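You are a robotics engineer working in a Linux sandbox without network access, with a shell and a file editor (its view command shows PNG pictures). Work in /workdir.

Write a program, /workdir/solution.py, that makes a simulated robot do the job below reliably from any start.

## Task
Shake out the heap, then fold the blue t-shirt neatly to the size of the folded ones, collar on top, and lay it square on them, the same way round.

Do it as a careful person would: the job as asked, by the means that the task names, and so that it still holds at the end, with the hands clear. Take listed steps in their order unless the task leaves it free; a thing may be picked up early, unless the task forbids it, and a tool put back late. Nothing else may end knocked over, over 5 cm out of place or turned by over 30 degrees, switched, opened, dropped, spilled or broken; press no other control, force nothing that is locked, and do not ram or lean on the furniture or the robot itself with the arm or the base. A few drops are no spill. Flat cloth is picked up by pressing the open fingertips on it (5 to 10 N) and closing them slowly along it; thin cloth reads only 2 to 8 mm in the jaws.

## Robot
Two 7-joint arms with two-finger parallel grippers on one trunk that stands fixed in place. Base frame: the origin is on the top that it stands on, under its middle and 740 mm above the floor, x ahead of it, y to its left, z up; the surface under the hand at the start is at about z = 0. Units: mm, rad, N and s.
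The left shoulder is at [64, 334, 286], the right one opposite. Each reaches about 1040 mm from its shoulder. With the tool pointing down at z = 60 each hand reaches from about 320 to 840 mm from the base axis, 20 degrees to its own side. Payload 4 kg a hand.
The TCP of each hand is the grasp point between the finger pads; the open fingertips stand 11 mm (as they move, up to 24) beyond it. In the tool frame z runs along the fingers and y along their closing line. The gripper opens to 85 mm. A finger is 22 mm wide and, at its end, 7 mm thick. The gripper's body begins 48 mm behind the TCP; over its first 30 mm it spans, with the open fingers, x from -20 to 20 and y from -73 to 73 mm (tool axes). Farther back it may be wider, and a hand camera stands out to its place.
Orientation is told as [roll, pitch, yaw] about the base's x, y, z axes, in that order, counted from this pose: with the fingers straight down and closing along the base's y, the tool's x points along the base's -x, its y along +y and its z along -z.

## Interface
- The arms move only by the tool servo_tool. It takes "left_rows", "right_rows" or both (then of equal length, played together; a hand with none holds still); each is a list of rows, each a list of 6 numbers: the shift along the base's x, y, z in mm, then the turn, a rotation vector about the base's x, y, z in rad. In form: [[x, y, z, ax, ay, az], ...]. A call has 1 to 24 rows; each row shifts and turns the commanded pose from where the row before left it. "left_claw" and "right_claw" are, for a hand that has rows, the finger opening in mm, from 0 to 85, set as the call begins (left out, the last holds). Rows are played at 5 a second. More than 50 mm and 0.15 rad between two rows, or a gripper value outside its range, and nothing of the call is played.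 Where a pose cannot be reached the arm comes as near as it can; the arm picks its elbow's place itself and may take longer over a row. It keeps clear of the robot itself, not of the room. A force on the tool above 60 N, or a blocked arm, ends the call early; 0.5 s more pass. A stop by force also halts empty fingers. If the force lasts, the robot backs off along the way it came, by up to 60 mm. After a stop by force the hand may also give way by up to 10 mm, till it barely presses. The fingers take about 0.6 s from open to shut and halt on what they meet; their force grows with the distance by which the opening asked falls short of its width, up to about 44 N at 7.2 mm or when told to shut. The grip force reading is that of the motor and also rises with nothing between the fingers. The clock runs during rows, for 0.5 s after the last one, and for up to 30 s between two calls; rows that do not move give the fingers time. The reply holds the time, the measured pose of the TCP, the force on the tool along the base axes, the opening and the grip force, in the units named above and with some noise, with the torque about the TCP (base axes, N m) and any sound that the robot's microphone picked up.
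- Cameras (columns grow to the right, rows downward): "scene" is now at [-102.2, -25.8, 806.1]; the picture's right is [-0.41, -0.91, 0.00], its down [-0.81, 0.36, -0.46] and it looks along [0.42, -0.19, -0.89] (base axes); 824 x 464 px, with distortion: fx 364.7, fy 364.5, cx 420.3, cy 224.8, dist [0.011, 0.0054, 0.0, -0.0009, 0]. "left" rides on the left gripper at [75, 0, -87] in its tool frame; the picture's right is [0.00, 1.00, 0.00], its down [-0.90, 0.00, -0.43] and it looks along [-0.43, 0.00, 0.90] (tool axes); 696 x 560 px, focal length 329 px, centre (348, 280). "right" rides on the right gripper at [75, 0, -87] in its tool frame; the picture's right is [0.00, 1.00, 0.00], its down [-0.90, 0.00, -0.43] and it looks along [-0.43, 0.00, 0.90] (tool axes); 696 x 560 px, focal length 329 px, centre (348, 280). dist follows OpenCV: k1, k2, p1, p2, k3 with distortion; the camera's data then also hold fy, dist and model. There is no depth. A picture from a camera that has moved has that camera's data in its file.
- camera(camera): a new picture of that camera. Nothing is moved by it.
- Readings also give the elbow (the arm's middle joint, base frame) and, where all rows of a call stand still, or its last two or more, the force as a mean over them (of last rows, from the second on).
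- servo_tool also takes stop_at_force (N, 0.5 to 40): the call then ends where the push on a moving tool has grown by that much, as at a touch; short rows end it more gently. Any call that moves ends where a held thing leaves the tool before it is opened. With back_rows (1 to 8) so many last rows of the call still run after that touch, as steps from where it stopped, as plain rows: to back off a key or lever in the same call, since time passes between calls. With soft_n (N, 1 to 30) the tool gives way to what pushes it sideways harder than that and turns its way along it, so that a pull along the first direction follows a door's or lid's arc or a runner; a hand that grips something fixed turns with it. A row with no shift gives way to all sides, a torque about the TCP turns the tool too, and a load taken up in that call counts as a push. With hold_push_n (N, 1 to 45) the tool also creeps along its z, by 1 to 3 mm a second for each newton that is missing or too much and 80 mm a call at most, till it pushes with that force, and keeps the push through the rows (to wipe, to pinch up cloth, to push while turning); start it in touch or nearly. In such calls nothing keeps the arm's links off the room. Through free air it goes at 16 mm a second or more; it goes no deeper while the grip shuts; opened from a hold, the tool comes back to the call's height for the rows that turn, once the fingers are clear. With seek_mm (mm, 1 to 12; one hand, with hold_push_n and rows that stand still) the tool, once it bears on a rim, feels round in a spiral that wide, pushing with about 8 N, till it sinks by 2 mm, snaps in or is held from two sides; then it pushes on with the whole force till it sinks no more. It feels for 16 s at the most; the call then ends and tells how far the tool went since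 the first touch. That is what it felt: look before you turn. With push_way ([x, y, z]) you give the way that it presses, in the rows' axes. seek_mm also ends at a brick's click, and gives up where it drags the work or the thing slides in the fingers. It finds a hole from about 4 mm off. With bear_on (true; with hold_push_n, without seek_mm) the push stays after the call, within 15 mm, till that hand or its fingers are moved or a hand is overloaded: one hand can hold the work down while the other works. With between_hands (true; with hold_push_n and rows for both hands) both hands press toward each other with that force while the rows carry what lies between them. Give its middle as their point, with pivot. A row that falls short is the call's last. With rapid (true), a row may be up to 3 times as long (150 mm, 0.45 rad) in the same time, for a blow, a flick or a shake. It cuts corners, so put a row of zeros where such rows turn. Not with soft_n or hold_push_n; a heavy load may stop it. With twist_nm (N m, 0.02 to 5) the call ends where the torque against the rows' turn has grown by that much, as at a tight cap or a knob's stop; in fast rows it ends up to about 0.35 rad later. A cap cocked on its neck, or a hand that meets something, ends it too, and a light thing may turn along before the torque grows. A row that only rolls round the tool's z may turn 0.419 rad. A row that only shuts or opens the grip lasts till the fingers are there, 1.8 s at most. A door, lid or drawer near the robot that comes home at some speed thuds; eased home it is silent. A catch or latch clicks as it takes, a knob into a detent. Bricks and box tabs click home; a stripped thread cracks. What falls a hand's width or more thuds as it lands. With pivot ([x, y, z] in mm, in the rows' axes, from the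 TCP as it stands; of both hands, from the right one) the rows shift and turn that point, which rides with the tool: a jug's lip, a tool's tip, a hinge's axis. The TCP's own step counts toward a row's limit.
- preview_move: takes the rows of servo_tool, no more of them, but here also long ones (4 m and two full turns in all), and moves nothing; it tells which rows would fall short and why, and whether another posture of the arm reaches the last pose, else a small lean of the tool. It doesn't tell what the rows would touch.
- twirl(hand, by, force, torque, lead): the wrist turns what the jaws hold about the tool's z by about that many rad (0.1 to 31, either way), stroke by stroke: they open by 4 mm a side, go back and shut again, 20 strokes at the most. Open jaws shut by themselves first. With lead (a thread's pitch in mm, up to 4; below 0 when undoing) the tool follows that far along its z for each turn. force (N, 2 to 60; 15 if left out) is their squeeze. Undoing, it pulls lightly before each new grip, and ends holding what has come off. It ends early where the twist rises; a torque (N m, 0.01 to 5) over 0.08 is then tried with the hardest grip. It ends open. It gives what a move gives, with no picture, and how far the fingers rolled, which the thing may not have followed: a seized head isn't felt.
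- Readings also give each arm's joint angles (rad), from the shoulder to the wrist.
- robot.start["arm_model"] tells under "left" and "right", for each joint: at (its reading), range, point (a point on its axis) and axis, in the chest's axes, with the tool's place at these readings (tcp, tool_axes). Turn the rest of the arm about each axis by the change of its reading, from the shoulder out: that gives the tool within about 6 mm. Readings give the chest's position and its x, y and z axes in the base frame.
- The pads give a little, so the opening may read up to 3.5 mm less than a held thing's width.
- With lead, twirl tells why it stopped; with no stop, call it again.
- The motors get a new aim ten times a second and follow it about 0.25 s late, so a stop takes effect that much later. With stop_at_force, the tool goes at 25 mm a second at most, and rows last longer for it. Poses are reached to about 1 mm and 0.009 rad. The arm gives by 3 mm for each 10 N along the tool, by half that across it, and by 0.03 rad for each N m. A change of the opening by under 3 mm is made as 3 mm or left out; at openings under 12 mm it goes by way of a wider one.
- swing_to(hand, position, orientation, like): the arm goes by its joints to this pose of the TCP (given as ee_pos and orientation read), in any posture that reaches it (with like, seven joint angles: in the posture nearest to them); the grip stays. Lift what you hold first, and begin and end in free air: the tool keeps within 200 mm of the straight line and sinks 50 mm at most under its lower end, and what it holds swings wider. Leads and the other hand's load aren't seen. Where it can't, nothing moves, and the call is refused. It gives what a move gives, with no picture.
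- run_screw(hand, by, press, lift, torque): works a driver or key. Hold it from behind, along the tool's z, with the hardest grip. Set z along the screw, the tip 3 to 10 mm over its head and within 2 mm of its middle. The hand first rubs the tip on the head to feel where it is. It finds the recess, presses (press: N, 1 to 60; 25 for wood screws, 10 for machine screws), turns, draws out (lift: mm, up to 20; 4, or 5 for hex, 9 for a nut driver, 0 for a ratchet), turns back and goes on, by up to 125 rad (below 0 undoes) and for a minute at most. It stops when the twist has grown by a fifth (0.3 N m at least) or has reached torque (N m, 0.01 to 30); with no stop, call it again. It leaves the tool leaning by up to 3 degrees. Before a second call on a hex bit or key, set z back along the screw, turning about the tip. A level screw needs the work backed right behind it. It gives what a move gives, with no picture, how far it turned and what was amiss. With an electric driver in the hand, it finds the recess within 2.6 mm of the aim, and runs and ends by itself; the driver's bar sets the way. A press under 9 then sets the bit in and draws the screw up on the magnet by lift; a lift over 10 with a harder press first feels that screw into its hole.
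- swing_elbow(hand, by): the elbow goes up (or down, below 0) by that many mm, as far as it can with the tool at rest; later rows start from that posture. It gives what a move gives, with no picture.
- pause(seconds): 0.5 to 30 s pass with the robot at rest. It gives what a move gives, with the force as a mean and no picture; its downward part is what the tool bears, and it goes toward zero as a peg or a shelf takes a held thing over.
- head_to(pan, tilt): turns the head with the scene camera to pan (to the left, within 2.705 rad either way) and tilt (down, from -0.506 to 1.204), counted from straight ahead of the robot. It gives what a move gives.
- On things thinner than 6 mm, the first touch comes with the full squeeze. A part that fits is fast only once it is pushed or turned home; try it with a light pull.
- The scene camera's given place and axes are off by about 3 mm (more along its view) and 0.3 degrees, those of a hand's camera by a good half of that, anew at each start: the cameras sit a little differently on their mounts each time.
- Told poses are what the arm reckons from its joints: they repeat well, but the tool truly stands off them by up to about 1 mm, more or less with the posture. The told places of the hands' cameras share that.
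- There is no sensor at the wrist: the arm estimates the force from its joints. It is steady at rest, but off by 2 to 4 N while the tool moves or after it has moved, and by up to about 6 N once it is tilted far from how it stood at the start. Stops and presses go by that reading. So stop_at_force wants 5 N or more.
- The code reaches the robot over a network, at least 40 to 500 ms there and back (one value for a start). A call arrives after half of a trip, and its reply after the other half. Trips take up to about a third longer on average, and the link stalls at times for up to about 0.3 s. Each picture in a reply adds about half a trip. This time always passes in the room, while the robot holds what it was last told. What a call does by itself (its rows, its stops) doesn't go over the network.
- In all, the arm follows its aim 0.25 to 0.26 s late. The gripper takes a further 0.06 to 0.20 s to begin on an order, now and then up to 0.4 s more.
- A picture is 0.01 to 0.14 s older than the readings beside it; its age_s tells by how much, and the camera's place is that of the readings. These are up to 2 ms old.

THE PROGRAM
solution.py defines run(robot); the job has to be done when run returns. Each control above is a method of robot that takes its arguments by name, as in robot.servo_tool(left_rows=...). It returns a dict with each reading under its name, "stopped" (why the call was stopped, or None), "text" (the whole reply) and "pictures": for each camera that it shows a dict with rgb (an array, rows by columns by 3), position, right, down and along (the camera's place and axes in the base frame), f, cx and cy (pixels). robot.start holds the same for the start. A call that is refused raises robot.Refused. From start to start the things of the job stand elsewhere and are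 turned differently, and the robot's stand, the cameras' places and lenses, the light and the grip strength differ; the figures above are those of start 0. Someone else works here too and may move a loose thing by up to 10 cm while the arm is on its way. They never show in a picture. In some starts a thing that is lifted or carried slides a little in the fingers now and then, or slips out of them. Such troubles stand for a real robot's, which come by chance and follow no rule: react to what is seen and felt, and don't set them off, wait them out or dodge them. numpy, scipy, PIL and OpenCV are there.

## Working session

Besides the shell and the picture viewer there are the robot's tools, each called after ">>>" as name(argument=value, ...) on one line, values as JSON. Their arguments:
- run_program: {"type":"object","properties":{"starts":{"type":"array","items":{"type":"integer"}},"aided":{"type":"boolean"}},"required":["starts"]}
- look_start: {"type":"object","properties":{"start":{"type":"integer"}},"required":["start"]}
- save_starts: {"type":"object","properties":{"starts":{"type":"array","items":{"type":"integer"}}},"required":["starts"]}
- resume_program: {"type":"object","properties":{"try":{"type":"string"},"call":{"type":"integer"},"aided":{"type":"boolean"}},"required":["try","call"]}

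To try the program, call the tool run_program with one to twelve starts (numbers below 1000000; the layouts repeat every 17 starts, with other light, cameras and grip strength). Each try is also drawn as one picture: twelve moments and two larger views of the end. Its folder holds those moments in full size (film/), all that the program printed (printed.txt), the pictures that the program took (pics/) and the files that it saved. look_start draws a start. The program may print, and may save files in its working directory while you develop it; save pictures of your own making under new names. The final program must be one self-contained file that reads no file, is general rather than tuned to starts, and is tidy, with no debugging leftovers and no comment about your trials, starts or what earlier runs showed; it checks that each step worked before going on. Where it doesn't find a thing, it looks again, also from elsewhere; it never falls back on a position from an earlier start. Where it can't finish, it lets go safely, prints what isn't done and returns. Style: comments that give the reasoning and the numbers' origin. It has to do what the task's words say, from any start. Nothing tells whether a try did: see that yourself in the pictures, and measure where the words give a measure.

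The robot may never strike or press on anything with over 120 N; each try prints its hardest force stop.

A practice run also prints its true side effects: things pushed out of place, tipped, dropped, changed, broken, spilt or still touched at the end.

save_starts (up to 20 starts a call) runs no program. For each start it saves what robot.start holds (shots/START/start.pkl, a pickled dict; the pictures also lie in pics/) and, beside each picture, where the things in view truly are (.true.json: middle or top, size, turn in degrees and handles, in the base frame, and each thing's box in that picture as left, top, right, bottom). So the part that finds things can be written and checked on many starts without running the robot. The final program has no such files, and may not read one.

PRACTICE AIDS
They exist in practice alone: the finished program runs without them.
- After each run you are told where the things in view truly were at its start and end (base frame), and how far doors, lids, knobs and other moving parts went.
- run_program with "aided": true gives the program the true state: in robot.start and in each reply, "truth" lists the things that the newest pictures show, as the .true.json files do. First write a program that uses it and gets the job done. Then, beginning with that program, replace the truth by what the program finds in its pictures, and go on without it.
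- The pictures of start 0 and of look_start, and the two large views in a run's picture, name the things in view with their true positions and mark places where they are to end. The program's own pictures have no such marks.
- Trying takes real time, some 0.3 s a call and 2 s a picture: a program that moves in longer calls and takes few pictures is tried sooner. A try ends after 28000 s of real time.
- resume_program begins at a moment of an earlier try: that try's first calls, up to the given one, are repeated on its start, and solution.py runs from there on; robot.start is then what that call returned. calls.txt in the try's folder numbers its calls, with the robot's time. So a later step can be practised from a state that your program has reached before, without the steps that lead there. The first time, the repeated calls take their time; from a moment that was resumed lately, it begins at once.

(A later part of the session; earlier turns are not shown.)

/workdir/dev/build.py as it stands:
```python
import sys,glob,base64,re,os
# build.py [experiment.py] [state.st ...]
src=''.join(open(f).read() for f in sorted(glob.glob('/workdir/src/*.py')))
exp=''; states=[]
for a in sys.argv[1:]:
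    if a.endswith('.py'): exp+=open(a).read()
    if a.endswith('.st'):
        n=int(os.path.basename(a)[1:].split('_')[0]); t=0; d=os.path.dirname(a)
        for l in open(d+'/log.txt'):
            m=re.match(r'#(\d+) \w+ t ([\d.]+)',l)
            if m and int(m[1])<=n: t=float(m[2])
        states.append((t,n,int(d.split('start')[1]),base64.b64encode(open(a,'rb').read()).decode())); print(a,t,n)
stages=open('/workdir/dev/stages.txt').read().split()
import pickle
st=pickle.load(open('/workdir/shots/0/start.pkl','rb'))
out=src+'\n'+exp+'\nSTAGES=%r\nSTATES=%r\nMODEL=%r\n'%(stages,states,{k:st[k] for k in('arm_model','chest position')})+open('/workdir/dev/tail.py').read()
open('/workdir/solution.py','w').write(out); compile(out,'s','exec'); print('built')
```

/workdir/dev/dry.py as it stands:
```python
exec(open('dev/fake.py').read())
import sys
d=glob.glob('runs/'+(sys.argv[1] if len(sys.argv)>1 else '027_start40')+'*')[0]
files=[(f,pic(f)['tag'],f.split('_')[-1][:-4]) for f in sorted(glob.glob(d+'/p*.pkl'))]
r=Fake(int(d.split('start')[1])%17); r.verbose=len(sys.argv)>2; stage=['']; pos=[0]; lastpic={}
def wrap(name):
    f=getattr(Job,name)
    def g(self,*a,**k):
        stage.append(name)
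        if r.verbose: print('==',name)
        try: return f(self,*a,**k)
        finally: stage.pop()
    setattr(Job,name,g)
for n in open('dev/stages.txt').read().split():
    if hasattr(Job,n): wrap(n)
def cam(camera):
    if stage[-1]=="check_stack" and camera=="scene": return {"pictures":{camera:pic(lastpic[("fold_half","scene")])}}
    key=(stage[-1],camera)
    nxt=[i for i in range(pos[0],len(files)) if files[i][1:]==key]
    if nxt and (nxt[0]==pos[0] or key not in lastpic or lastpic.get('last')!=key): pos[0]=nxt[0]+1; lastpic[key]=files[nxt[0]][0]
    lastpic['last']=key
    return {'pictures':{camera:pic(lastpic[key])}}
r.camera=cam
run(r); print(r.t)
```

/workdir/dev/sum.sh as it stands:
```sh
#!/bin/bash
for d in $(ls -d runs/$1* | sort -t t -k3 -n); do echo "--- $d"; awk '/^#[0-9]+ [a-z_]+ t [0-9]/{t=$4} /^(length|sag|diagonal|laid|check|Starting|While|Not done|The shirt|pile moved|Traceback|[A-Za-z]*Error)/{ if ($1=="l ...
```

```bash
cd /workdir && sed -i 's/printf "s%d@%d,d%d@%d ",$2,$3,$5,$7/printf "s%d@%d ",$2,$3/' dev/sum.sh && (timeout 280 python3 dev/dry.py 029_start70 2>&1 | cut -c1-220 | head -70) 
```

```text
table 550.0 -430.0 {'scene': array([ 8., -2.])} fill [(np.float64(0.91), array([390.6, 301.9]), array([232.7, 258.7])), (np.float64(0.77), array([ 240.3, -218.4]), array([185.7, 190.9]))]
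pile [386.7 299.3] -6.8427734374999964 214.33102416992188 240.80975341796875 37.0 0.9992882949632012 [ -7.7 154.5] 8804.0
tip [380.  20. 582.] 576.9627354305092 spread [40. 36. 12.] 212
tip [380.  20. 583.] 576.9627354305092 spread [40. 36. 12.] 208
length 264.7084148422657
tip [449. -33. 363.] 357.9890882977925 spread [16. 56.  9.] 131
tip [448. -33. 364.] 357.9890882977925 spread [16. 56.  9.] 126
length 483.70841484226565
diagonal 0.80746555 -1 [260.1 -21.2] 48.462978784389804 114620.0
sag 0.0 350.0
sag 0.0 350.0
laid [421.   86.8] 5.1 print 9420.0 near/collar/sleeve [2. 8. 0.] grips [array([183. , 108.6]), array([102.9, 452.8])]
tip [-250.6  105.7] 25.532044176530974
near {'left': array([-227.1,   97.4]), 'right': array([-147.5,  463.9])}
sag 0.0 368.0
sag 0.0 368.0
laid [410.1  83.9] 0.1 print 0.0 near/collar/sleeve [1. 6. 0.] grips [array([202.6,  89.3]), array([152.9, 457.2])]
laid [422.   83.3] 0.1 print 0.0 near/collar/sleeve [2. 5. 0.] grips [array([203.3,  89. ]), array([153. , 456.9])]
fold 1 left [203.3  89. ] [-25.  120.2]
fold 1 right [153.  456.9] [-38.7 456.9]
   r 9 [ 273. -391.   29.] fingers [ -0.  50. -87.] q [-0.8  0.7  0.1  2.3 -0.7  0.6  3.1] sw 1 gap 255 LIMIT [7] e 0.00
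   r 3 [ 273. -391.   29.] fingers [ -0.  50. -87.] q [-0.8  0.7  0.1  2.3 -0.7  0.6  3.1] sw 1 gap 258 LIMIT [7] e 0.00
   r 3 [ 273. -391.   29.] fingers [ -0.  50. -87.] q [-0.8  0.7  0.1  2.3 -0.7  0.6  3.1] sw 1 gap 258 LIMIT [7] e 0.00
near {'left': array([-236.5,  133. ]), 'right': array([-150. ,  462.5])}
fold -1 left [-236.5  133. ] [ 23.7 150.2]
fold -1 right [-150.   462.5] [ -8.3 462.5]
outline v 3.0 487.0 
   near [-76. -78. -82. -82. -84. -84. -86. -86. -88. -88. -88. -88. -90. -90. -90. -90. -88. -89. -87. -85. -83. -79. -77.] 
   far  [90. 92. 94. 96. 94. 94. 94. 94. 96. 96. 96. 96. 94. 92. 90. 90. 86. 84. 81. 81. 81. 77. 75.]
corners {'left': array([-60.8, 469.6]), 'right': array([ 61.5, 463.1])}
outline v -17.0 227.0 
   near [ -75.  -81.  -85.  -88.  -92.  -95.  -97. -101. -100. -104.  -93.] 
   far  [87. 89. 89. 92. 90. 93. 95. 96. 96. 94. 95.]
pile [386.6 299.7] -6.34018707275392 214.26162719726562 241.67311096191406 36.0 0.99916790242258 [ -8.6 155. ] 8820.0
corners {'left': array([-74. , 199.9]), 'right': array([ 67.9, 213. ])}
   l 24 [383. 383. 324.] fingers [-24. -43. -87.] q [ 0.3  0.5  1.1  1.6 -0.5  1.9  2.4] sw -28 gap 98 LIMIT [] e 0.00
   r 24 [367. 219. 323.] fingers [-22.  48. -85.] q [ 0.6  0.6 -0.5  1.1 -0.2  1.2  0.6] sw -19 gap 98 LIMIT [] e 0.00
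check over [ 0.2 -2.2  2.2 12.8] print off [-1.4 -8.1] 7848.0
The shirt lies folded on the pile.
196.40000000000003
```

```bash
cd /workdir && dev/sum.sh 033 | grep -E "^---|diagonal"
```

```text
--- runs/033_start71
L306 L483 [98.7] diagonal 2 -1 [321.4 36.4] 47 67800.0
L501 L495 [172.8] diagonal 3 1 [ 317.1 -293.2] 133 80872.0
L528 L429 L441 [276.8] diagonal 4 1 [ 369.6 -343. ] 141 75220.0
--- runs/033_start74
L306 L501 [114.0] diagonal 0 -1 [342.6 -44.5] 41 82812.0
L300 L471 [243.4] diagonal 1 -1 [363.6 -18.4] 30 86548.0
--- runs/033_start75
L297 L510 [106.8] diagonal 1 -1 [242.7 -26. ] 52 101992.0
--- runs/033_start76
L303 L501 [101.9] diagonal 1 -1 [323.6 5.9] 38 96608.0
--- runs/033_start77
L240 L492 [93.6] diagonal 1 -1 [302.9 -38.2] 50 93076.0
s0@350 L522 L477 [185.2] diagonal 1 -1 [331.9 38.1] 39 86912.0
--- runs/033_start78
L432 L471 [94.6] diagonal 2 1 [ 287.8 -369.6] 129 82368.0
L447 L483 [165.8] diagonal 0 -1 [282.9 -20.6] 51 79440.0
s0@350 L531 L480 [264.9] diagonal 1 -1 [256.8 19.9] 53 83880.0
--- runs/033_start79
L231 L495 [87.6] diagonal 1 -1 [321.5 -14.5] 42 95092.0
--- runs/033_start80
L348 L471 [94.9] diagonal 1 1 [ 298.8 -345.7] 143 113788.0
L501 L456 [191.9] diagonal 0 -1 [313.3 5.4] 37 90464.0
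--- runs/033_start81
L279 L492 [91.2] diagonal 0 -1 [266.1 -15.6] 44 105164.0
--- runs/033_start82
L270 L486 [107.7] diagonal 0 -1 [284.1 -22.8] 44 105688.0
--- runs/033_start83
L348 L450 [95.8] diagonal 1 1 [ 268.3 -303. ] 136 109660.0
L501 L0 L450 [219.1] diagonal 1 -1 [356.3 52.3] 32 88100.0
--- runs/033_start84
L303 L489 [95.9] diagonal 1 -1 [339.4 -32.8] 43 85012.0
L351 L486 [206.1] diagonal 1 -1 [298.4 -33.3] 43 88900.0
```

```bash
cd /workdir && (timeout 280 python3 dev/dry.py 033_start80 v 2>&1 | cut -c1-200 | sed -n '/take_sleeve/,$p' | head -50) 
```

```text
== take_sleeve
diagonal 1.5172769 1 [ 298.8 -345.7] 143.95057836127629 113788.0
   l 14 [338. -44. 274.] fingers [  -0.    0. -100.] q [ 0.6  0.5 -0.5  1.4  0.2  1.3 -1.3] sw 15 gap 396 
   l 11 [ 190. -141.   28.] fingers [ -9. -13. -99.] q [ 1.   0.8 -0.3  1.8  0.1  0.5 -2.3] sw 12 gap 241 
   l 3 [ 190. -141.   28.] fingers [ -9. -13. -99.] q [ 1.   0.8 -0.3  1.8  0.1  0.5 -2.3] sw 12 gap 247 
   l 3 [ 190. -141.   28.] fingers [ -9. -13. -99.] q [ 1.   0.8 -0.3  1.8  0.1  0.5 -2.3] sw 12 gap 247 
   l 3 [ 190. -141.  154.] fingers [ -9. -13. -99.] q [ 1.   0.6 -0.3  1.7  0.1  0.8 -2.3] sw 12 gap 241 
   l 8 [ 338. -144.  324.] fingers [   0.   -0. -100.] q [ 0.8  0.6 -0.5  1.   0.3  1.6 -1.2] sw 22 gap 254 
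   r 1 [ 465. -402.   40.] fingers [  0.  57. -82.] q [-0.6  0.8 -0.   1.8 -0.6  1.   2.6] sw -2 gap 313 
   r 2 [ 465. -442.   97.] fingers [  0.  57. -82.] q [-0.6  0.8  0.   1.7 -0.5  1.2  2.5] sw -0 gap 315 
   l 14 [389. -19. 860.] fingers [ 45. -87. -20.] q [ 0.3 -0.1 -0.1  0.9 -0.8  1.2  0.5] sw -1 gap 330 
   r 14 [ 493. -353.  422.] fingers [27. 96. -7.] q [-0.9  0.6 -0.2  1.7 -1.2  1.8  2.3] sw -7 gap 330 
   l 8 [389. -19. 860.] fingers [ 45. -87. -20.] q [ 0.2 -0.1 -0.1  0.9 -0.8  1.2  0.5] sw -2 gap 562 
== take_lowest
   r 5 [ 536. -254.  289.] fingers [ -6. 100.  -1.] q [-0.6  1.  -0.3  1.5 -1.   1.7  2.4] sw -14 gap 622 
   r 4 [ 400. -253.  289.] fingers [-20.  98.  -0.] q [-0.7  0.9 -0.3  1.8 -0.8  1.7  2.6] sw -12 gap 638 
tip [475. -68. 343.] 336.97244254720385 spread [24. 64.  9.] 216
   r 3 [ 510. -193.  276.] fingers [-19.  98.   2.] q [-0.5  1.  -0.3  1.5 -1.   1.7  2.5] sw -16 gap 635 
tip [475. -69. 343.] 336.97244254720385 spread [24. 64.  9.] 214
   r 7 [474. -66. 349.] fingers [-29.  96.   5.] q [-0.3  0.9 -0.4  1.6 -1.2  1.6  2.4] sw -19 gap 514 
   r 1 [474. -66. 349.] fingers [-29.  96.   5.] q [-0.3  0.9 -0.4  1.6 -1.2  1.6  2.4] sw -19 gap 514 
length 504.70841484226565
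== lay_diagonal
   l 10 [420. 103. 499.] fingers [ -0. -82. -57.] q [ 0.1  0.1  0.2  1.6 -1.   1.6  1.7] sw -1 gap 451 
   r 10 [ 412. -425.  501.] fingers [ 33.  65. -69.] q [-0.9  0.2 -0.1  1.4 -0.8  1.9  2.1] sw -1 gap 451 
   l 8 [420. 103. 499.] fingers [ -0. -82. -57.] q [ 0.1  0.1  0.2  1.6 -1.   1.6  1.7] sw -1 gap 560 
   r 8 [ 412. -425.  501.] fingers [ 33.  65. -69.] q [-0.9  0.2 -0.1  1.4 -0.8  1.9  2.1] sw -1 gap 560 
   l 17 [465.  97.  80.] fingers [ -0. -57. -82.] q [ 0.2  0.7  0.   2.  -1.1  0.7  2.4] sw -0 gap 470 
   r 17 [ 465. -423.   40.] fingers [  0.  57. -82.] q [-0.7  0.9 -0.1  1.7 -0.5  1.   2.5] sw -6 gap 470 
   l 1 [465.  97.  80.] fingers [  0. -57. -82.] q [ 0.2  0.7  0.   2.  -1.1  0.7  2.4] sw -0 gap 499 
   l 4 [465.  97. 210.] fingers [  0. -57. -82.] q [ 0.2  0.4  0.1  1.9 -0.8  1.   2. ] sw -3 gap 518 
   swing l [470. 338. 353.] [-0.6  0.3 -0.5  1.4 -0.2  1.5  1.7] sw 11
== take_sleeve
diagonal 0.9650751 -1 [313.3   5.4] 37.18553627773662 90464.0
   l 19 [ 202. -192.   29.] fingers [ 22. -29. -93.] q [ 1.4  0.8  0.1  1.9  0.6  0.2 -1.1] sw -1 gap 197 
   l 3 [ 202. -192.   29.] fingers [ 22. -29. -93.] q [ 1.4  0.8  0.1  1.9  0.6  0.2 -1.1] sw -1 gap 198 
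   l 3 [ 202. -192.   29.] fingers [ 22. -29. -93.] q [ 1.4  0.8  0.1  1.9  0.6  0.2 -1.1] sw -1 gap 198 
   l 3 [ 202. -192.  152.] fingers [ 22. -29. -93.] q [ 1.3  0.5 -0.2  1.8  0.5  0.6 -0.9] sw 7 gap 198 
== hold_side
   l 15 [376.  20. 572.] fingers [ 19. -21. -96.] q [ 0.4  0.3 -0.6  0.8  0.2  1.9  0.2] sw 16 gap 154 
   r 15 [ 376. -345.  521.] fingers [ 18.  42. -89.] q [-0.6 -0.  -0.1  1.3 -0.5  1.9  1.9] sw 0 gap 154 
sag 0.0 350.0
   l 8 [376.  20. 572.] fingers [ 19. -21. -96.] q [ 0.4  0.3 -0.6  0.8  0.2  1.9  0.2] sw 17 gap 291 
   r 8 [ 376. -345.  521.] fingers [ 18.  42. -89.] q [-0.6 -0.  -0.1  1.3 -0.5  1.9  1.9] sw 0 gap 291 
sag 0.0 350.0
== lay_side
   l 24 [521.   2. 116.] fingers [ 11. -19. -97.] q [ 0.3  0.7 -0.5  1.6  0.3  0.7  0.5] sw 19 gap 235 
   r 24 [ 498. -360.   91.] fingers [  8.  31. -95.] q [-0.4  0.6 -0.1  1.9 -0.4  0.7  2.2] sw -4 gap 235 
   l 3 [609.   4.  39.] fingers [ 15. -27. -95.] q [ 0.2  1.  -0.5  1.4  0.5  0.6  0.8] sw 26 gap 267 
   r 3 [ 560. -360.   39.] fingers [ 15.  27. -95.] q [-0.3  0.8 -0.1  1.8 -0.4  0.6  2.2] sw -6 gap 267 
```

```bash
cd /workdir && python3 dev/build.py && cp -r src dev/src_v9
```

```text
built
```

>>> run_program(starts=[85,86,87,88,89,90,91,92,93,94,95,96], aided=true)

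```text
start 85: the program ran to its end; ended at 309 s after 134 calls; force stops 0; side effects: none; picture: runs/037_start85/film.png
truly, at the start (base frame, mm): blue t-shirt middle [231.0, -206.0, 36.0], its own corners (two of the hem, then the upper outer ends) [[226.0, -132.0, 1.0], [256.0, -178.0, 2.0], [241.0, -306.0, 1.0], [162.0, -161.0, 5.0]], the middle of its top edge [223.0, -239.0, 52.0], 17% lying open; white bead middle [245.0, -540.0, 23.0], turned 90.0 degrees; red bead middle [245.0, -600.0, 23.0], turned 90.0 degrees
truly, at the end (base frame, mm): blue t-shirt middle [387.0, 311.0, 58.0], its own corners (two of the hem, then the upper outer ends) [[294.0, 263.0, 43.0], [304.0, 368.0, 43.0], [369.0, 293.0, 58.0], [365.0, 303.0, 74.0]], the middle of its top edge [262.0, 308.0, 41.0], 27% lying open; folded blue t-shirt middle [387.0, 308.0, 31.0], turned 101.0 degrees; folded blue t-shirt middle [375.0, 296.0, 10.0], turned 98.0 degrees; white bead middle [245.0, -540.0, 23.0], turned 90.0 degrees; red bead middle [245.0, -600.0, 23.0], turned 90.0 degrees; lure propeller middle [183.0, -570.0, 26.0], turned 90.0 degrees
calls 134 t 308.2 real 2341

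start 86: the program ran to its end; ended at 320 s after 154 calls; force stops 0; side effects: none; picture: runs/037_start86/film.png
truly, at the start (base frame, mm): blue t-shirt middle [234.0, -218.0, 36.0], its own corners (two of the hem, then the upper outer ends) [[312.0, -222.0, 2.0], [232.0, -244.0, 5.0], [232.0, -120.0, 1.0], [295.0, -290.0, 2.0]], the middle of its top edge [148.0, -165.0, 5.0], 17% lying open; white bead middle [245.0, -540.0, 23.0], turned 90.0 degrees; red bead middle [245.0, -600.0, 23.0], turned 90.0 degrees; folded blue t-shirt middle [348.0, 193.0, 31.0], turned 99.0 degrees; folded blue t-shirt middle [337.0, 181.0, 10.0], turned 97.0 degrees; lure parts board middle [150.0, -570.0, 14.0], turned 90.0 degrees
truly, at the end (base frame, mm): blue t-shirt middle [354.0, 193.0, 57.0], its own corners (two of the hem, then the upper outer ends) [[269.0, 156.0, 43.0], [266.0, 250.0, 46.0], [309.0, 186.0, 56.0], [320.0, 135.0, 73.0]], the middle of its top edge [229.0, 183.0, 34.0], 27% lying open; folded blue t-shirt middle [354.0, 193.0, 31.0], turned 100.0 degrees; folded blue t-shirt middle [343.0, 181.0, 10.0], turned 97.0 degrees; white bead middle [245.0, -540.0, 23.0], turned 90.0 degrees; red bead middle [245.0, -600.0, 23.0], turned 90.0 degrees; lure propeller middle [183.0, -570.0, 26.0], turned 90.0 degrees
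calls 154 t 319.8 real 2383

start 87: the program ran to its end; ended at 286 s after 147 calls; force stops 0; side effects: none; picture: runs/037_start87/film.png
truly, at the start (base frame, mm): blue t-shirt middle [231.0, -206.0, 36.0], its own corners (two of the hem, then the upper outer ends) [[226.0, -132.0, 1.0], [256.0, -178.0, 2.0], [241.0, -306.0, 1.0], [162.0, -161.0, 5.0]], the middle of its top edge [223.0, -239.0, 52.0], 17% lying open; red bead middle [245.0, -600.0, 23.0], turned 90.0 degrees; white bead middle [245.0, -540.0, 23.0], turned 90.0 degrees; lure parts board middle [150.0, -570.0, 14.0], turned 90.0 degrees; striped lure body middle [57.0, -540.0, 36.0], turned 90.0 degrees
truly, at the end (base frame, mm): blue t-shirt middle [349.0, -162.0, 21.0], its own corners (two of the hem, then the upper outer ends) [[429.0, -104.0, 9.0], [391.0, -248.0, 2.0], [233.0, -244.0, 2.0], [355.0, 8.0, 16.0]], the middle of its top edge [292.0, -225.0, 2.0], 25% lying open; folded blue t-shirt middle [384.0, 298.0, 31.0], turned 85.0 degrees; folded blue t-shirt middle [375.0, 299.0, 10.0], turned 82.0 degrees; white bead middle [245.0, -540.0, 23.0], turned 90.0 degrees; red bead middle [245.0, -600.0, 23.0], turned 90.0 degrees; lure propeller middle [183.0, -570.0, 26.0], turned 90.0 degrees
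calls 147 t 286.2 real 2421

start 88: the program ran to its end; ended at 327 s after 150 calls; force stops 0; side effects: none; picture: runs/037_start88/film.png
truly, at the start (base frame, mm): blue t-shirt middle [184.0, -168.0, 36.0], its own corners (two of the hem, then the upper outer ends) [[262.0, -172.0, 2.0], [182.0, -194.0, 5.0], [182.0, -70.0, 1.0], [245.0, -240.0, 2.0]], the middle of its top edge [98.0, -115.0, 5.0], 17% lying open
truly, at the end (base frame, mm): blue t-shirt middle [277.0, 385.0, 58.0], its own corners (two of the hem, then the upper outer ends) [[205.0, 342.0, 44.0], [194.0, 478.0, 43.0], [247.0, 354.0, 61.0], [211.0, 386.0, 53.0]], the middle of its top edge [151.0, 409.0, 34.0], 28% lying open; folded blue t-shirt middle [278.0, 386.0, 31.0], turned 88.0 degrees; folded blue t-shirt middle [269.0, 385.0, 10.0], turned 85.0 degrees; white bead middle [195.0, -490.0, 23.0], turned 90.0 degrees; red bead middle [195.0, -550.0, 23.0], turned 90.0 degrees
calls 150 t 326.5 real 2332

start 89: the program ran to its end; ended at 266 s after 147 calls; force stops 0; side effects: none; picture: runs/037_start89/film.png
truly, at the start (base frame, mm): blue t-shirt middle [231.0, -206.0, 36.0], its own corners (two of the hem, then the upper outer ends) [[226.0, -132.0, 1.0], [256.0, -178.0, 2.0], [241.0, -306.0, 1.0], [162.0, -161.0, 5.0]], the middle of its top edge [223.0, -239.0, 52.0], 17% lying open; white bead middle [245.0, -540.0, 23.0], turned 90.0 degrees; red bead middle [245.0, -600.0, 23.0], turned 90.0 degrees; lure propeller middle [183.0, -570.0, 26.0], turned 90.0 degrees; lure parts board middle [150.0, -570.0, 14.0], turned 90.0 degrees; striped lure body middle [57.0, -540.0, 36.0], turned 90.0 degrees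; folded blue t-shirt middle [329.0, 254.0, 31.0], turned 85.0 degrees
truly, at the end (base frame, mm): blue t-shirt middle [370.0, -165.0, 23.0], its own corners (two of the hem, then the upper outer ends) [[328.0, -264.0, 25.0], [341.0, -284.0, 43.0], [340.0, -281.0, 3.0], [401.0, -48.0, 51.0]], the middle of its top edge [347.0, -25.0, 2.0], 24% lying open; folded blue t-shirt middle [329.0, 254.0, 31.0], turned 85.0 degrees; folded blue t-shirt middle [320.0, 255.0, 10.0], turned 83.0 degrees; white bead middle [245.0, -540.0, 23.0], turned 90.0 degrees; red bead middle [245.0, -600.0, 23.0], turned 90.0 degrees; lure propeller middle [183.0, -570.0, 26.0], turned 90.0 degrees
calls 147 t 265.7 real 2065

start 90: the program ran to its end; ended at 387 s after 198 calls; force stops 0; side effects: none; picture: runs/037_start90/film.png
truly, at the start (base frame, mm): blue t-shirt middle [254.0, -202.0, 36.0], its own corners (two of the hem, then the upper outer ends) [[176.0, -198.0, 2.0], [256.0, -176.0, 5.0], [256.0, -300.0, 1.0], [193.0, -130.0, 2.0]], the middle of its top edge [340.0, -255.0, 5.0], 17% lying open; red bead middle [245.0, -600.0, 23.0], turned 90.0 degrees; white bead middle [245.0, -540.0, 23.0], turned 90.0 degrees; lure parts board middle [150.0, -570.0, 14.0], turned 90.0 degrees
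truly, at the end (base frame, mm): blue t-shirt middle [382.0, 263.0, 58.0], its own corners (two of the hem, then the upper outer ends) [[324.0, 223.0, 43.0], [311.0, 269.0, 44.0], [348.0, 273.0, 65.0], [307.0, 248.0, 56.0]], the middle of its top edge [254.0, 275.0, 20.0], 28% lying open; folded blue t-shirt middle [390.0, 252.0, 31.0], turned 100.0 degrees; folded blue t-shirt middle [378.0, 240.0, 10.0], turned 97.0 degrees; white bead middle [245.0, -540.0, 23.0], turned 90.0 degrees; red bead middle [245.0, -600.0, 23.0], turned 90.0 degrees; lure propeller middle [183.0, -570.0, 26.0], turned 90.0 degrees
calls 198 t 386.9 real 2792

start 91: the program ran to its end; ended at 322 s after 164 calls; force stops 0; side effects: none; picture: runs/037_start91/film.png
truly, at the start (base frame, mm): blue t-shirt middle [234.0, -219.0, 36.0], its own corners (two of the hem, then the upper outer ends) [[312.0, -222.0, 2.0], [232.0, -244.0, 5.0], [232.0, -120.0, 1.0], [295.0, -290.0, 2.0]], the middle of its top edge [148.0, -165.0, 5.0], 17% lying open; white bead middle [245.0, -540.0, 23.0], turned 90.0 degrees; folded blue t-shirt middle [315.0, 194.0, 31.0], turned 74.0 degrees; folded blue t-shirt middle [305.0, 194.0, 10.0], turned 72.0 degrees; lure parts board middle [150.0, -570.0, 14.0], turned 90.0 degrees
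truly, at the end (base frame, mm): blue t-shirt middle [356.0, -131.0, 24.0], its own corners (two of the hem, then the upper outer ends) [[369.0, -290.0, 64.0], [413.0, -267.0, 2.0], [347.0, -60.0, 1.0], [277.0, -50.0, 1.0]], the middle of its top edge [415.0, -27.0, 22.0], 26% lying open; folded blue t-shirt middle [315.0, 194.0, 31.0], turned 74.0 degrees; white bead middle [245.0, -540.0, 23.0], turned 90.0 degrees; folded blue t-shirt middle [305.0, 194.0, 10.0], turned 72.0 degrees; red bead middle [245.0, -600.0, 23.0], turned 90.0 degrees; lure propeller middle [183.0, -570.0, 26.0], turned 90.0 degrees
calls 164 t 321.5 real 2378

start 92: the program ran to its end; ended at 364 s after 184 calls; force stops 0; side effects: none; picture: runs/037_start92/film.png
truly, at the start (base frame, mm): blue t-shirt middle [234.0, -218.0, 36.0], its own corners (two of the hem, then the upper outer ends) [[312.0, -222.0, 2.0], [232.0, -244.0, 5.0], [232.0, -120.0, 1.0], [295.0, -290.0, 2.0]], the middle of its top edge [148.0, -165.0, 5.0], 17% lying open; lure parts board middle [150.0, -570.0, 14.0], turned 90.0 degrees
truly, at the end (base frame, mm): blue t-shirt middle [359.0, -136.0, 25.0], its own corners (two of the hem, then the upper outer ends) [[306.0, -300.0, 5.0], [306.0, -256.0, 2.0], [346.0, -22.0, 45.0], [354.0, -57.0, 7.0]], the middle of its top edge [416.0, -16.0, 8.0], 23% lying open; folded blue t-shirt middle [331.0, 308.0, 31.0], turned 79.0 degrees; folded blue t-shirt middle [321.0, 312.0, 10.0], turned 76.0 degrees; white bead middle [245.0, -540.0, 23.0], turned 90.0 degrees; red bead middle [245.0, -600.0, 23.0], turned 90.0 degrees; lure propeller middle [183.0, -570.0, 26.0], turned 90.0 degrees
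calls 184 t 363.8 real 2620

start 93: the program ran to its end; ended at 320 s after 155 calls; force stops 0; side effects: none; picture: runs/037_start93/film.png
truly, at the start (base frame, mm): blue t-shirt middle [234.0, -219.0, 36.0], its own corners (two of the hem, then the upper outer ends) [[312.0, -222.0, 2.0], [232.0, -244.0, 5.0], [232.0, -120.0, 1.0], [295.0, -290.0, 2.0]], the middle of its top edge [148.0, -165.0, 5.0], 17% lying open; red bead middle [245.0, -600.0, 23.0], turned 90.0 degrees; white bead middle [245.0, -540.0, 23.0], turned 90.0 degrees; lure parts board middle [150.0, -570.0, 14.0], turned 90.0 degrees
truly, at the end (base frame, mm): blue t-shirt middle [328.0, 326.0, 55.0], its own corners (two of the hem, then the upper outer ends) [[229.0, 237.0, 40.0], [243.0, 398.0, 43.0], [290.0, 290.0, 49.0], [297.0, 337.0, 68.0]], the middle of its top edge [202.0, 305.0, 34.0], 29% lying open; folded blue t-shirt middle [331.0, 320.0, 31.0], turned 103.0 degrees; folded blue t-shirt middle [320.0, 308.0, 10.0], turned 100.0 degrees; white bead middle [245.0, -540.0, 23.0], turned 90.0 degrees; red bead middle [245.0, -600.0, 23.0], turned 90.0 degrees; lure propeller middle [183.0, -570.0, 26.0], turned 90.0 degrees
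calls 155 t 320.2 real 2322

start 94: the program ran to its end; ended at 349 s after 174 calls; force stops 0; side effects: none; picture: runs/037_start94/film.png
truly, at the start (base frame, mm): blue t-shirt middle [254.0, -202.0, 36.0], its own corners (two of the hem, then the upper outer ends) [[176.0, -198.0, 2.0], [256.0, -176.0, 5.0], [256.0, -300.0, 1.0], [193.0, -130.0, 2.0]], the middle of its top edge [340.0, -256.0, 5.0], 17% lying open; red bead middle [245.0, -600.0, 23.0], turned 90.0 degrees; white bead middle [245.0, -540.0, 23.0], turned 90.0 degrees; lure parts board middle [150.0, -570.0, 14.0], turned 90.0 degrees; lure propeller middle [120.0, -570.0, 26.0], turned 90.0 degrees; folded blue t-shirt middle [332.0, 232.0, 31.0], turned 83.0 degrees
truly, at the end (base frame, mm): blue t-shirt middle [364.0, -121.0, 26.0], its own corners (two of the hem, then the upper outer ends) [[382.0, -300.0, 67.0], [429.0, -274.0, 7.0], [378.0, -30.0, 1.0], [328.0, -91.0, 38.0]], the middle of its top edge [314.0, -16.0, 2.0], 25% lying open; folded blue t-shirt middle [332.0, 232.0, 31.0], turned 83.0 degrees; folded blue t-shirt middle [322.0, 235.0, 10.0], turned 80.0 degrees; white bead middle [245.0, -540.0, 23.0], turned 90.0 degrees; red bead middle [245.0, -600.0, 23.0], turned 90.0 degrees; lure propeller middle [183.0, -570.0, 26.0], turned 90.0 degrees
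calls 174 t 348.6 real 2560

start 95: the program ran to its end; ended at 453 s after 202 calls; force stops 0; side effects: none; picture: runs/037_start95/film.png
truly, at the start (base frame, mm): blue t-shirt middle [181.0, -156.0, 36.0], its own corners (two of the hem, then the upper outer ends) [[176.0, -82.0, 1.0], [206.0, -128.0, 2.0], [191.0, -256.0, 1.0], [112.0, -111.0, 5.0]], the middle of its top edge [173.0, -189.0, 52.0], 17% lying open; white bead middle [195.0, -490.0, 23.0], turned 90.0 degrees; red bead middle [195.0, -550.0, 23.0], turned 90.0 degrees; lure parts board middle [100.0, -520.0, 14.0], turned 90.0 degrees; lure propeller middle [70.0, -520.0, 26.0], turned 90.0 degrees
truly, at the end (base frame, mm): blue t-shirt middle [335.0, 236.0, 56.0], its own corners (two of the hem, then the upper outer ends) [[249.0, 179.0, 43.0], [256.0, 298.0, 44.0], [278.0, 206.0, 50.0], [279.0, 211.0, 68.0]], the middle of its top edge [205.0, 248.0, 31.0], 28% lying open; folded blue t-shirt middle [338.0, 239.0, 31.0], turned 94.0 degrees; folded blue t-shirt middle [326.0, 232.0, 10.0], turned 92.0 degrees; white bead middle [195.0, -490.0, 23.0], turned 90.0 degrees; red bead middle [195.0, -550.0, 23.0], turned 90.0 degrees
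calls 202 t 452.3 real 2945

start 96: the program ran to its end; ended at 370 s after 189 calls; force stops 0; side effects: none; picture: runs/037_start96/film.png
truly, at the start (base frame, mm): blue t-shirt middle [254.0, -202.0, 36.0], its own corners (two of the hem, then the upper outer ends) [[176.0, -198.0, 2.0], [256.0, -176.0, 5.0], [256.0, -300.0, 1.0], [193.0, -130.0, 2.0]], the middle of its top edge [340.0, -255.0, 5.0], 17% lying open; red bead middle [245.0, -600.0, 23.0], turned 90.0 degrees; white bead middle [245.0, -540.0, 23.0], turned 90.0 degrees; lure parts board middle [150.0, -570.0, 14.0], turned 90.0 degrees; striped lure body middle [57.0, -540.0, 36.0], turned 90.0 degrees; wire stop middle [57.0, -600.0, 23.0], turned 90.0 degrees
truly, at the end (base frame, mm): blue t-shirt middle [359.0, -128.0, 27.0], its own corners (two of the hem, then the upper outer ends) [[316.0, -282.0, 2.0], [359.0, -315.0, 2.0], [307.0, -38.0, 70.0], [370.0, -30.0, 1.0]], the middle of its top edge [376.0, 41.0, 21.0], 24% lying open; folded blue t-shirt middle [347.0, 307.0, 31.0], turned 86.0 degrees; folded blue t-shirt middle [338.0, 308.0, 10.0], turned 83.0 degrees; white bead middle [245.0, -540.0, 23.0], turned 90.0 degrees; red bead middle [245.0, -600.0, 23.0], turned 90.0 degrees; lure propeller middle [183.0, -570.0, 26.0], turned 90.0 degrees
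calls 189 t 370.4 real 2656
```

```bash
cd /workdir && dev/sum.sh 037
```

```text
--- runs/037_start85
L270 L489 [104.8] diagonal 1 -1 [288.7 -14.3] 46 103780.0
s3@350 s3@350 [147.3] laid [441. 88.2] -0.2 print 8916.0 [13. 11. 0.] grips [([170.5, 90.5]), ([122.8, 441.6])]
s13@337 s13@337 [184.4] laid [418.5 104. ] -0.3 print 0.0 [ 9. 11. 0.] grips [([192.7, 107.1]), ([144.9, 444.2])]
[186.1] laid [417.3 105.4] 0.4 print 0.0 [ 8. 11. 0.] grips [([195. , 110.6]), ([144.5, 446.5])]
[304.1] check over [-1.4 0.3 -0.3 9.9] print off [ -8.1 -28. ] 8484.0
[308.2] The shirt lies folded on the pile.
--- runs/037_start86
L285 L489 [97.8] diagonal 0 -1 [239.8 -45.7] 52 109848.0
s19@350 s19@350 [128.2] laid [401.4 64.1] 9.3 print 0.0 [ 1. 50. 0.] grips [([192.3, 136. ]), ([ 87.9, 472.8])]
s22@357 s21@363 s18@368 s20@368 [167.3] laid [400.6 40.4] 0.9 print 7500.0 [ 5. 16. 23.] grips [([211. , 82.7]), ([156.8, 449.5])]
s44@339 s25@353 s16@360 s15@360 [206.2] laid [455. 65.4] -4.8 print 0.0 [2. 7. 6.] grips [([165.5, 91.6]), ([148. , 452.2])]
[208.5] laid [489. 73.1] -3.5 print 0.0 [ 2. 11. 5.] grips [([158.5, 92.2]), ([141.5, 452.9])]
[315.6] check over [ 0.8 -0.6 6.5 5.3] print off [-10.2 -32.9] 8096.0
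[319.8] The shirt lies folded on the pile.
--- runs/037_start87
L435 L477 [101.9] diagonal 2 -1 [518.2 58.7] 10 57740.0
L354 L492 [178.2] diagonal 3 1 [ 329.2 -367.6] 132 90188.0
L363 L471 [255.4] diagonal 2 -1 [509. 61.1] 3 96368.0
[268.5] Starting again: the shirt would not lie flat.
[286.2] Not done: the shirt is not folded on the pile.
--- runs/037_start88
L282 L498 [95.8] diagonal 0 -1 [271.5 3.1] 47 91888.0
s0@350 s0@350 [128.5] laid [515.5 98.8] -18.5 print 0.0 [31. 9. 0.] grips [([86.8, 32.1]), ([152.6, 379.2])]
s0@329 s0@329 [163.8] laid [394.7 163.5] 2.4 print 9612.0 [ 7. 49. 3.] grips [([187.3, 130.5]), ([124.7, 458.5])]
s22@349 s20@355 s15@360 s15@360 [202.2] laid [402. 148.6] -4.1 print 0.0 [4. 5. 5.] grips [([192.3, 93.6]), ([169.9, 457.4])]
[203.6] laid [405.3 152. ] -1.0 print 0.0 [4. 6. 0.] grips [([189.4, 93.5]), ([173.7, 458.5])]
[321.0] check over [10. 8. 14. 4.] print off [ 2.6 -23.6] 8288.0
[326.5] The shirt lies folded on the pile.
--- runs/037_start89
L423 L465 [96.3] diagonal 2 1 [ 320.7 -378.7] 138 96216.0
L525 L495 [162.7] diagonal 3 1 [ 387. -256.7] 144 71592.0
L492 L441 [238.4] diagonal 5 1 [ 457.2 -280. ] 148 61740.0
[250.7] Starting again: the shirt would not lie flat.
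[265.7] Not done: the shirt is not folded on the pile.
--- runs/037_start90
L234 L501 [89.9] diagonal 1 -1 [294.5 -30.6] 51 99168.0
[114.6] Starting again: a move was stopped: stopped in row 16 (left hand): the held thing left the tool; the commanded pose is now the measured one.
L420 L489 [202.5] diagonal 0 -1 [276. 5.] 42 121036.0
s15@350 s16@350 [240.4] laid [396.9 79.9] 10.9 print 9748.0 [ 4. 16. 0.] grips [([196.2, 127.3]), ([ 81.2, 460.8])]
s15@368 s17@368 [270.9] laid [408.4 75.2] 0.1 print 0.0 [7. 9. 7.] grips [([204.7, 83. ]), ([153.6, 450.7])]
[271.9] laid [423.6 76.6] -0.3 print 0.0 [7. 9. 1.] grips [([203.9, 83.2]), ([153.7, 451.7])]
[383.1] check over [-7.4 10.3 2.8 10.7] print off [ 25. -25.] 8428.0
[386.9] The shirt lies folded on the pile.
--- runs/037_start91
L315 L498 [95.6] diagonal 1 -1 [313. -42.5] 44 91312.0
s0@350 s0@350 [129.2] laid [400.3 66.3] 11.3 print 0.0 [11. 40. 0.] grips [([189.9, 143.5]), ([ 72.9, 475.5])]
s23@368 s18@373 s18@373 [166.5] laid [406.2 30.5] 5.7 print 8332.0 [4. 7. 0.] grips [([200.5, 87.8]), ([116. , 453.9])]
s34@305 s20@315 s18@321 s18@321 [204.2] laid [419.4 63.6] 4.2 print 0.0 [ 2. 14. 5.] grips [([187.7, 113.8]), ([115.3, 429.7])]
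[205.8] laid [449. 59.5] 3.4 print 0.0 [ 3. 15. 3.] grips [([185.8, 121. ]), ([117. , 432.4])]
s14@357 s12@357 [236.3] laid [410.7 47.3] 5.9 print 7396.0 [5. 6. 0.] grips [([194.3, 103.9]), ([108.5, 453.4])]
s47@326 s24@343 s18@349 s16@349 [273.3] laid [459.9 61.1] -1.8 print 0.0 [ 4. 23. 0.] grips [([158.4, 92.5]), ([120.5, 442.7])]
s16@349 s17@349 [294.0] laid [457.3 61.3] -1.2 print 0.0 [ 2. 25. 0.] grips [([160.6, 94.1]), ([119.9, 444.3])]
s21@349 s16@355 s17@355 [304.3] Starting again: the shirt would not lie flat.
[321.5] Not done: the shirt is not folded on the pile.
--- runs/037_start92
L276 L468 [102.4] diagonal 0 -1 [328. 16.6] 44 80632.0
s0@350 s0@350 [128.9] laid [532.4 117.2] 1.6 print 8712.0 [138. 125. 0.] grips [([ 75.8, 128.8]), ([ 18.6, 473.7])]
s0@350 s0@350 L543 L501 [205.1] diagonal 0 1 [ 267.8 -317.7] 136 118488.0
L516 [269.4] diagonal 0 -1 [281.4 -0.8] 42 106284.0
s18@350 s18@350 [297.1] laid [350.4 127.1] 18.3 print 0.0 [ 8. 77. 15.] grips [([207.1, 209.5]), ([ 51. , 526.1])]
s30@345 s25@353 s21@360 s18@365 [335.6] laid [389.7 43.5] 4.7 print 8096.0 [ 2. 7. 31.] grips [([218.2, 68.3]), ([139.5, 428.8])]
s20@365 s18@371 s17@371 [346.4] Starting again: the shirt would not lie flat.
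[363.8] Not done: the shirt is not folded on the pile.
--- runs/037_start93
L279 L486 [95.4] diagonal 1 -1 [270.5 -20.5] 48 105164.0
s8@350 s6@350 [128.5] laid [388. 96.9] 10.6 print 0.0 [11. 42. 0.] grips [([201.3, 142.2]), ([ 89.9, 478.2])]
s32@353 s26@362 s23@369 s18@374 [164.9] laid [402.6 70.3] -0.5 print 9140.0 [4. 9. 0.] grips [([210.1, 74.5]), ([165.6, 448. ])]
s42@350 s20@363 s15@369 s12@369 [202.0] laid [409.6 92.8] 0.3 print 0.0 [2. 7. 0.] grips [([202.7, 101.2]), ([152.3, 467.5])]
[204.0] laid [422.8 92.6] -0.0 print 0.0 [2. 7. 0.] grips [([203.5, 102. ]), ([152.5, 467.2])]
[316.1] check over [-2. 9.4 8.2 5. ] print off [ 7.6 -28.6] 8208.0
[320.2] The shirt lies folded on the pile.
--- runs/037_start94
L246 L480 [100.6] diagonal 1 -1 [319.4 -6. ] 45 101484.0
s0@350 s0@350 [130.2] laid [505.9 154.3] 8.7 print 9292.0 [ 61. 111. 0.] grips [([ 87.4, 173.1]), ([-14. , 510.9])]
s0@350 s0@350 L543 L465 [206.5] diagonal 1 -1 [321.8 21.9] 41 88760.0
s0@350 s0@350 [239.6] laid [408.7 107.6] 7.9 print 0.0 [21. 45. 13.] grips [([193.1, 137.9]), ([ 95.5, 478.3])]
s16@333 s16@333 [275.9] laid [469.8 101.6] -3.6 print 5852.0 [ 9. 39. 0.] grips [([154.5, 95.1]), ([125.9, 431.3])]
s64@264 s55@289 s43@313 s35@328 [316.6] laid [536.6 121.3] -11.8 print 0.0 [ 9. 37. 0.] grips [([106.5, 104.5]), ([123.6, 436.1])]
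s38@328 s27@339 s21@347 s16@352 [330.6] Starting again: the shirt would not lie flat.
[348.6] Not done: the shirt is not folded on the pile.
--- runs/037_start95
L270 L480 [109.8] diagonal 0 -1 [268.6 -5.7] 43 106724.0
L501 L480 [216.5] diagonal 0 -1 [325.5 55.8] 35 80124.0
s50@350 s25@367 s19@373 s21@373 [249.8] laid [424.9 94.4] 4.3 print 0.0 [19. 35. 0.] grips [([157.9, 88.3]), ([ 80.4, 456.7])]
s16@339 s15@339 [287.0] laid [388.7 90. ] 0.5 print 8928.0 [ 2. 8. 22.] grips [([199.1, 73.8]), ([147.4, 412.3])]
s33@328 s26@337 s20@344 s16@350 [328.1] laid [415.8 110.8] -2.0 print 0.0 [11. 11. 0.] grips [([176.6, 87.5]), ([140.3, 438.2])]
[330.1] laid [429.2 114.4] -1.4 print 0.0 [12. 12. 0.] grips [([176.4, 87.8]), ([137.6, 438.3])]
[447.7] check over [ 3.2 9.4 19.3 1.1] print off [ 0.6 -30.3] 8104.0
[452.3] The shirt lies folded on the pile.
--- runs/037_start96
L234 L495 [95.5] diagonal 1 -1 [317.6 -23. ] 49 87572.0
s1@350 s1@350 [126.9] laid [560.7 154.3] -1.7 print 10044.0 [108. 140. 0.] grips [([ 56.3, 157. ]), ([ 17.9, 507.4])]
s2@350 s1@350 L552 L474 [198.4] diagonal 1 -1 [377.9 41.9] 30 88784.0
L531 L0 L480 [315.6] diagonal 1 -1 [324.8 10.7] 42 88704.0
s4@350 s6@350 [346.4] laid [360. 97.2] 15.9 print 9752.0 [ 4. 41. 23.] grips [([215.7, 165.9]), ([ 73.1, 489.3])]
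s16@350 s16@350 [354.7] Starting again: the shirt would not lie flat.
[370.4] Not done: the shirt is not folded on the pile.
```

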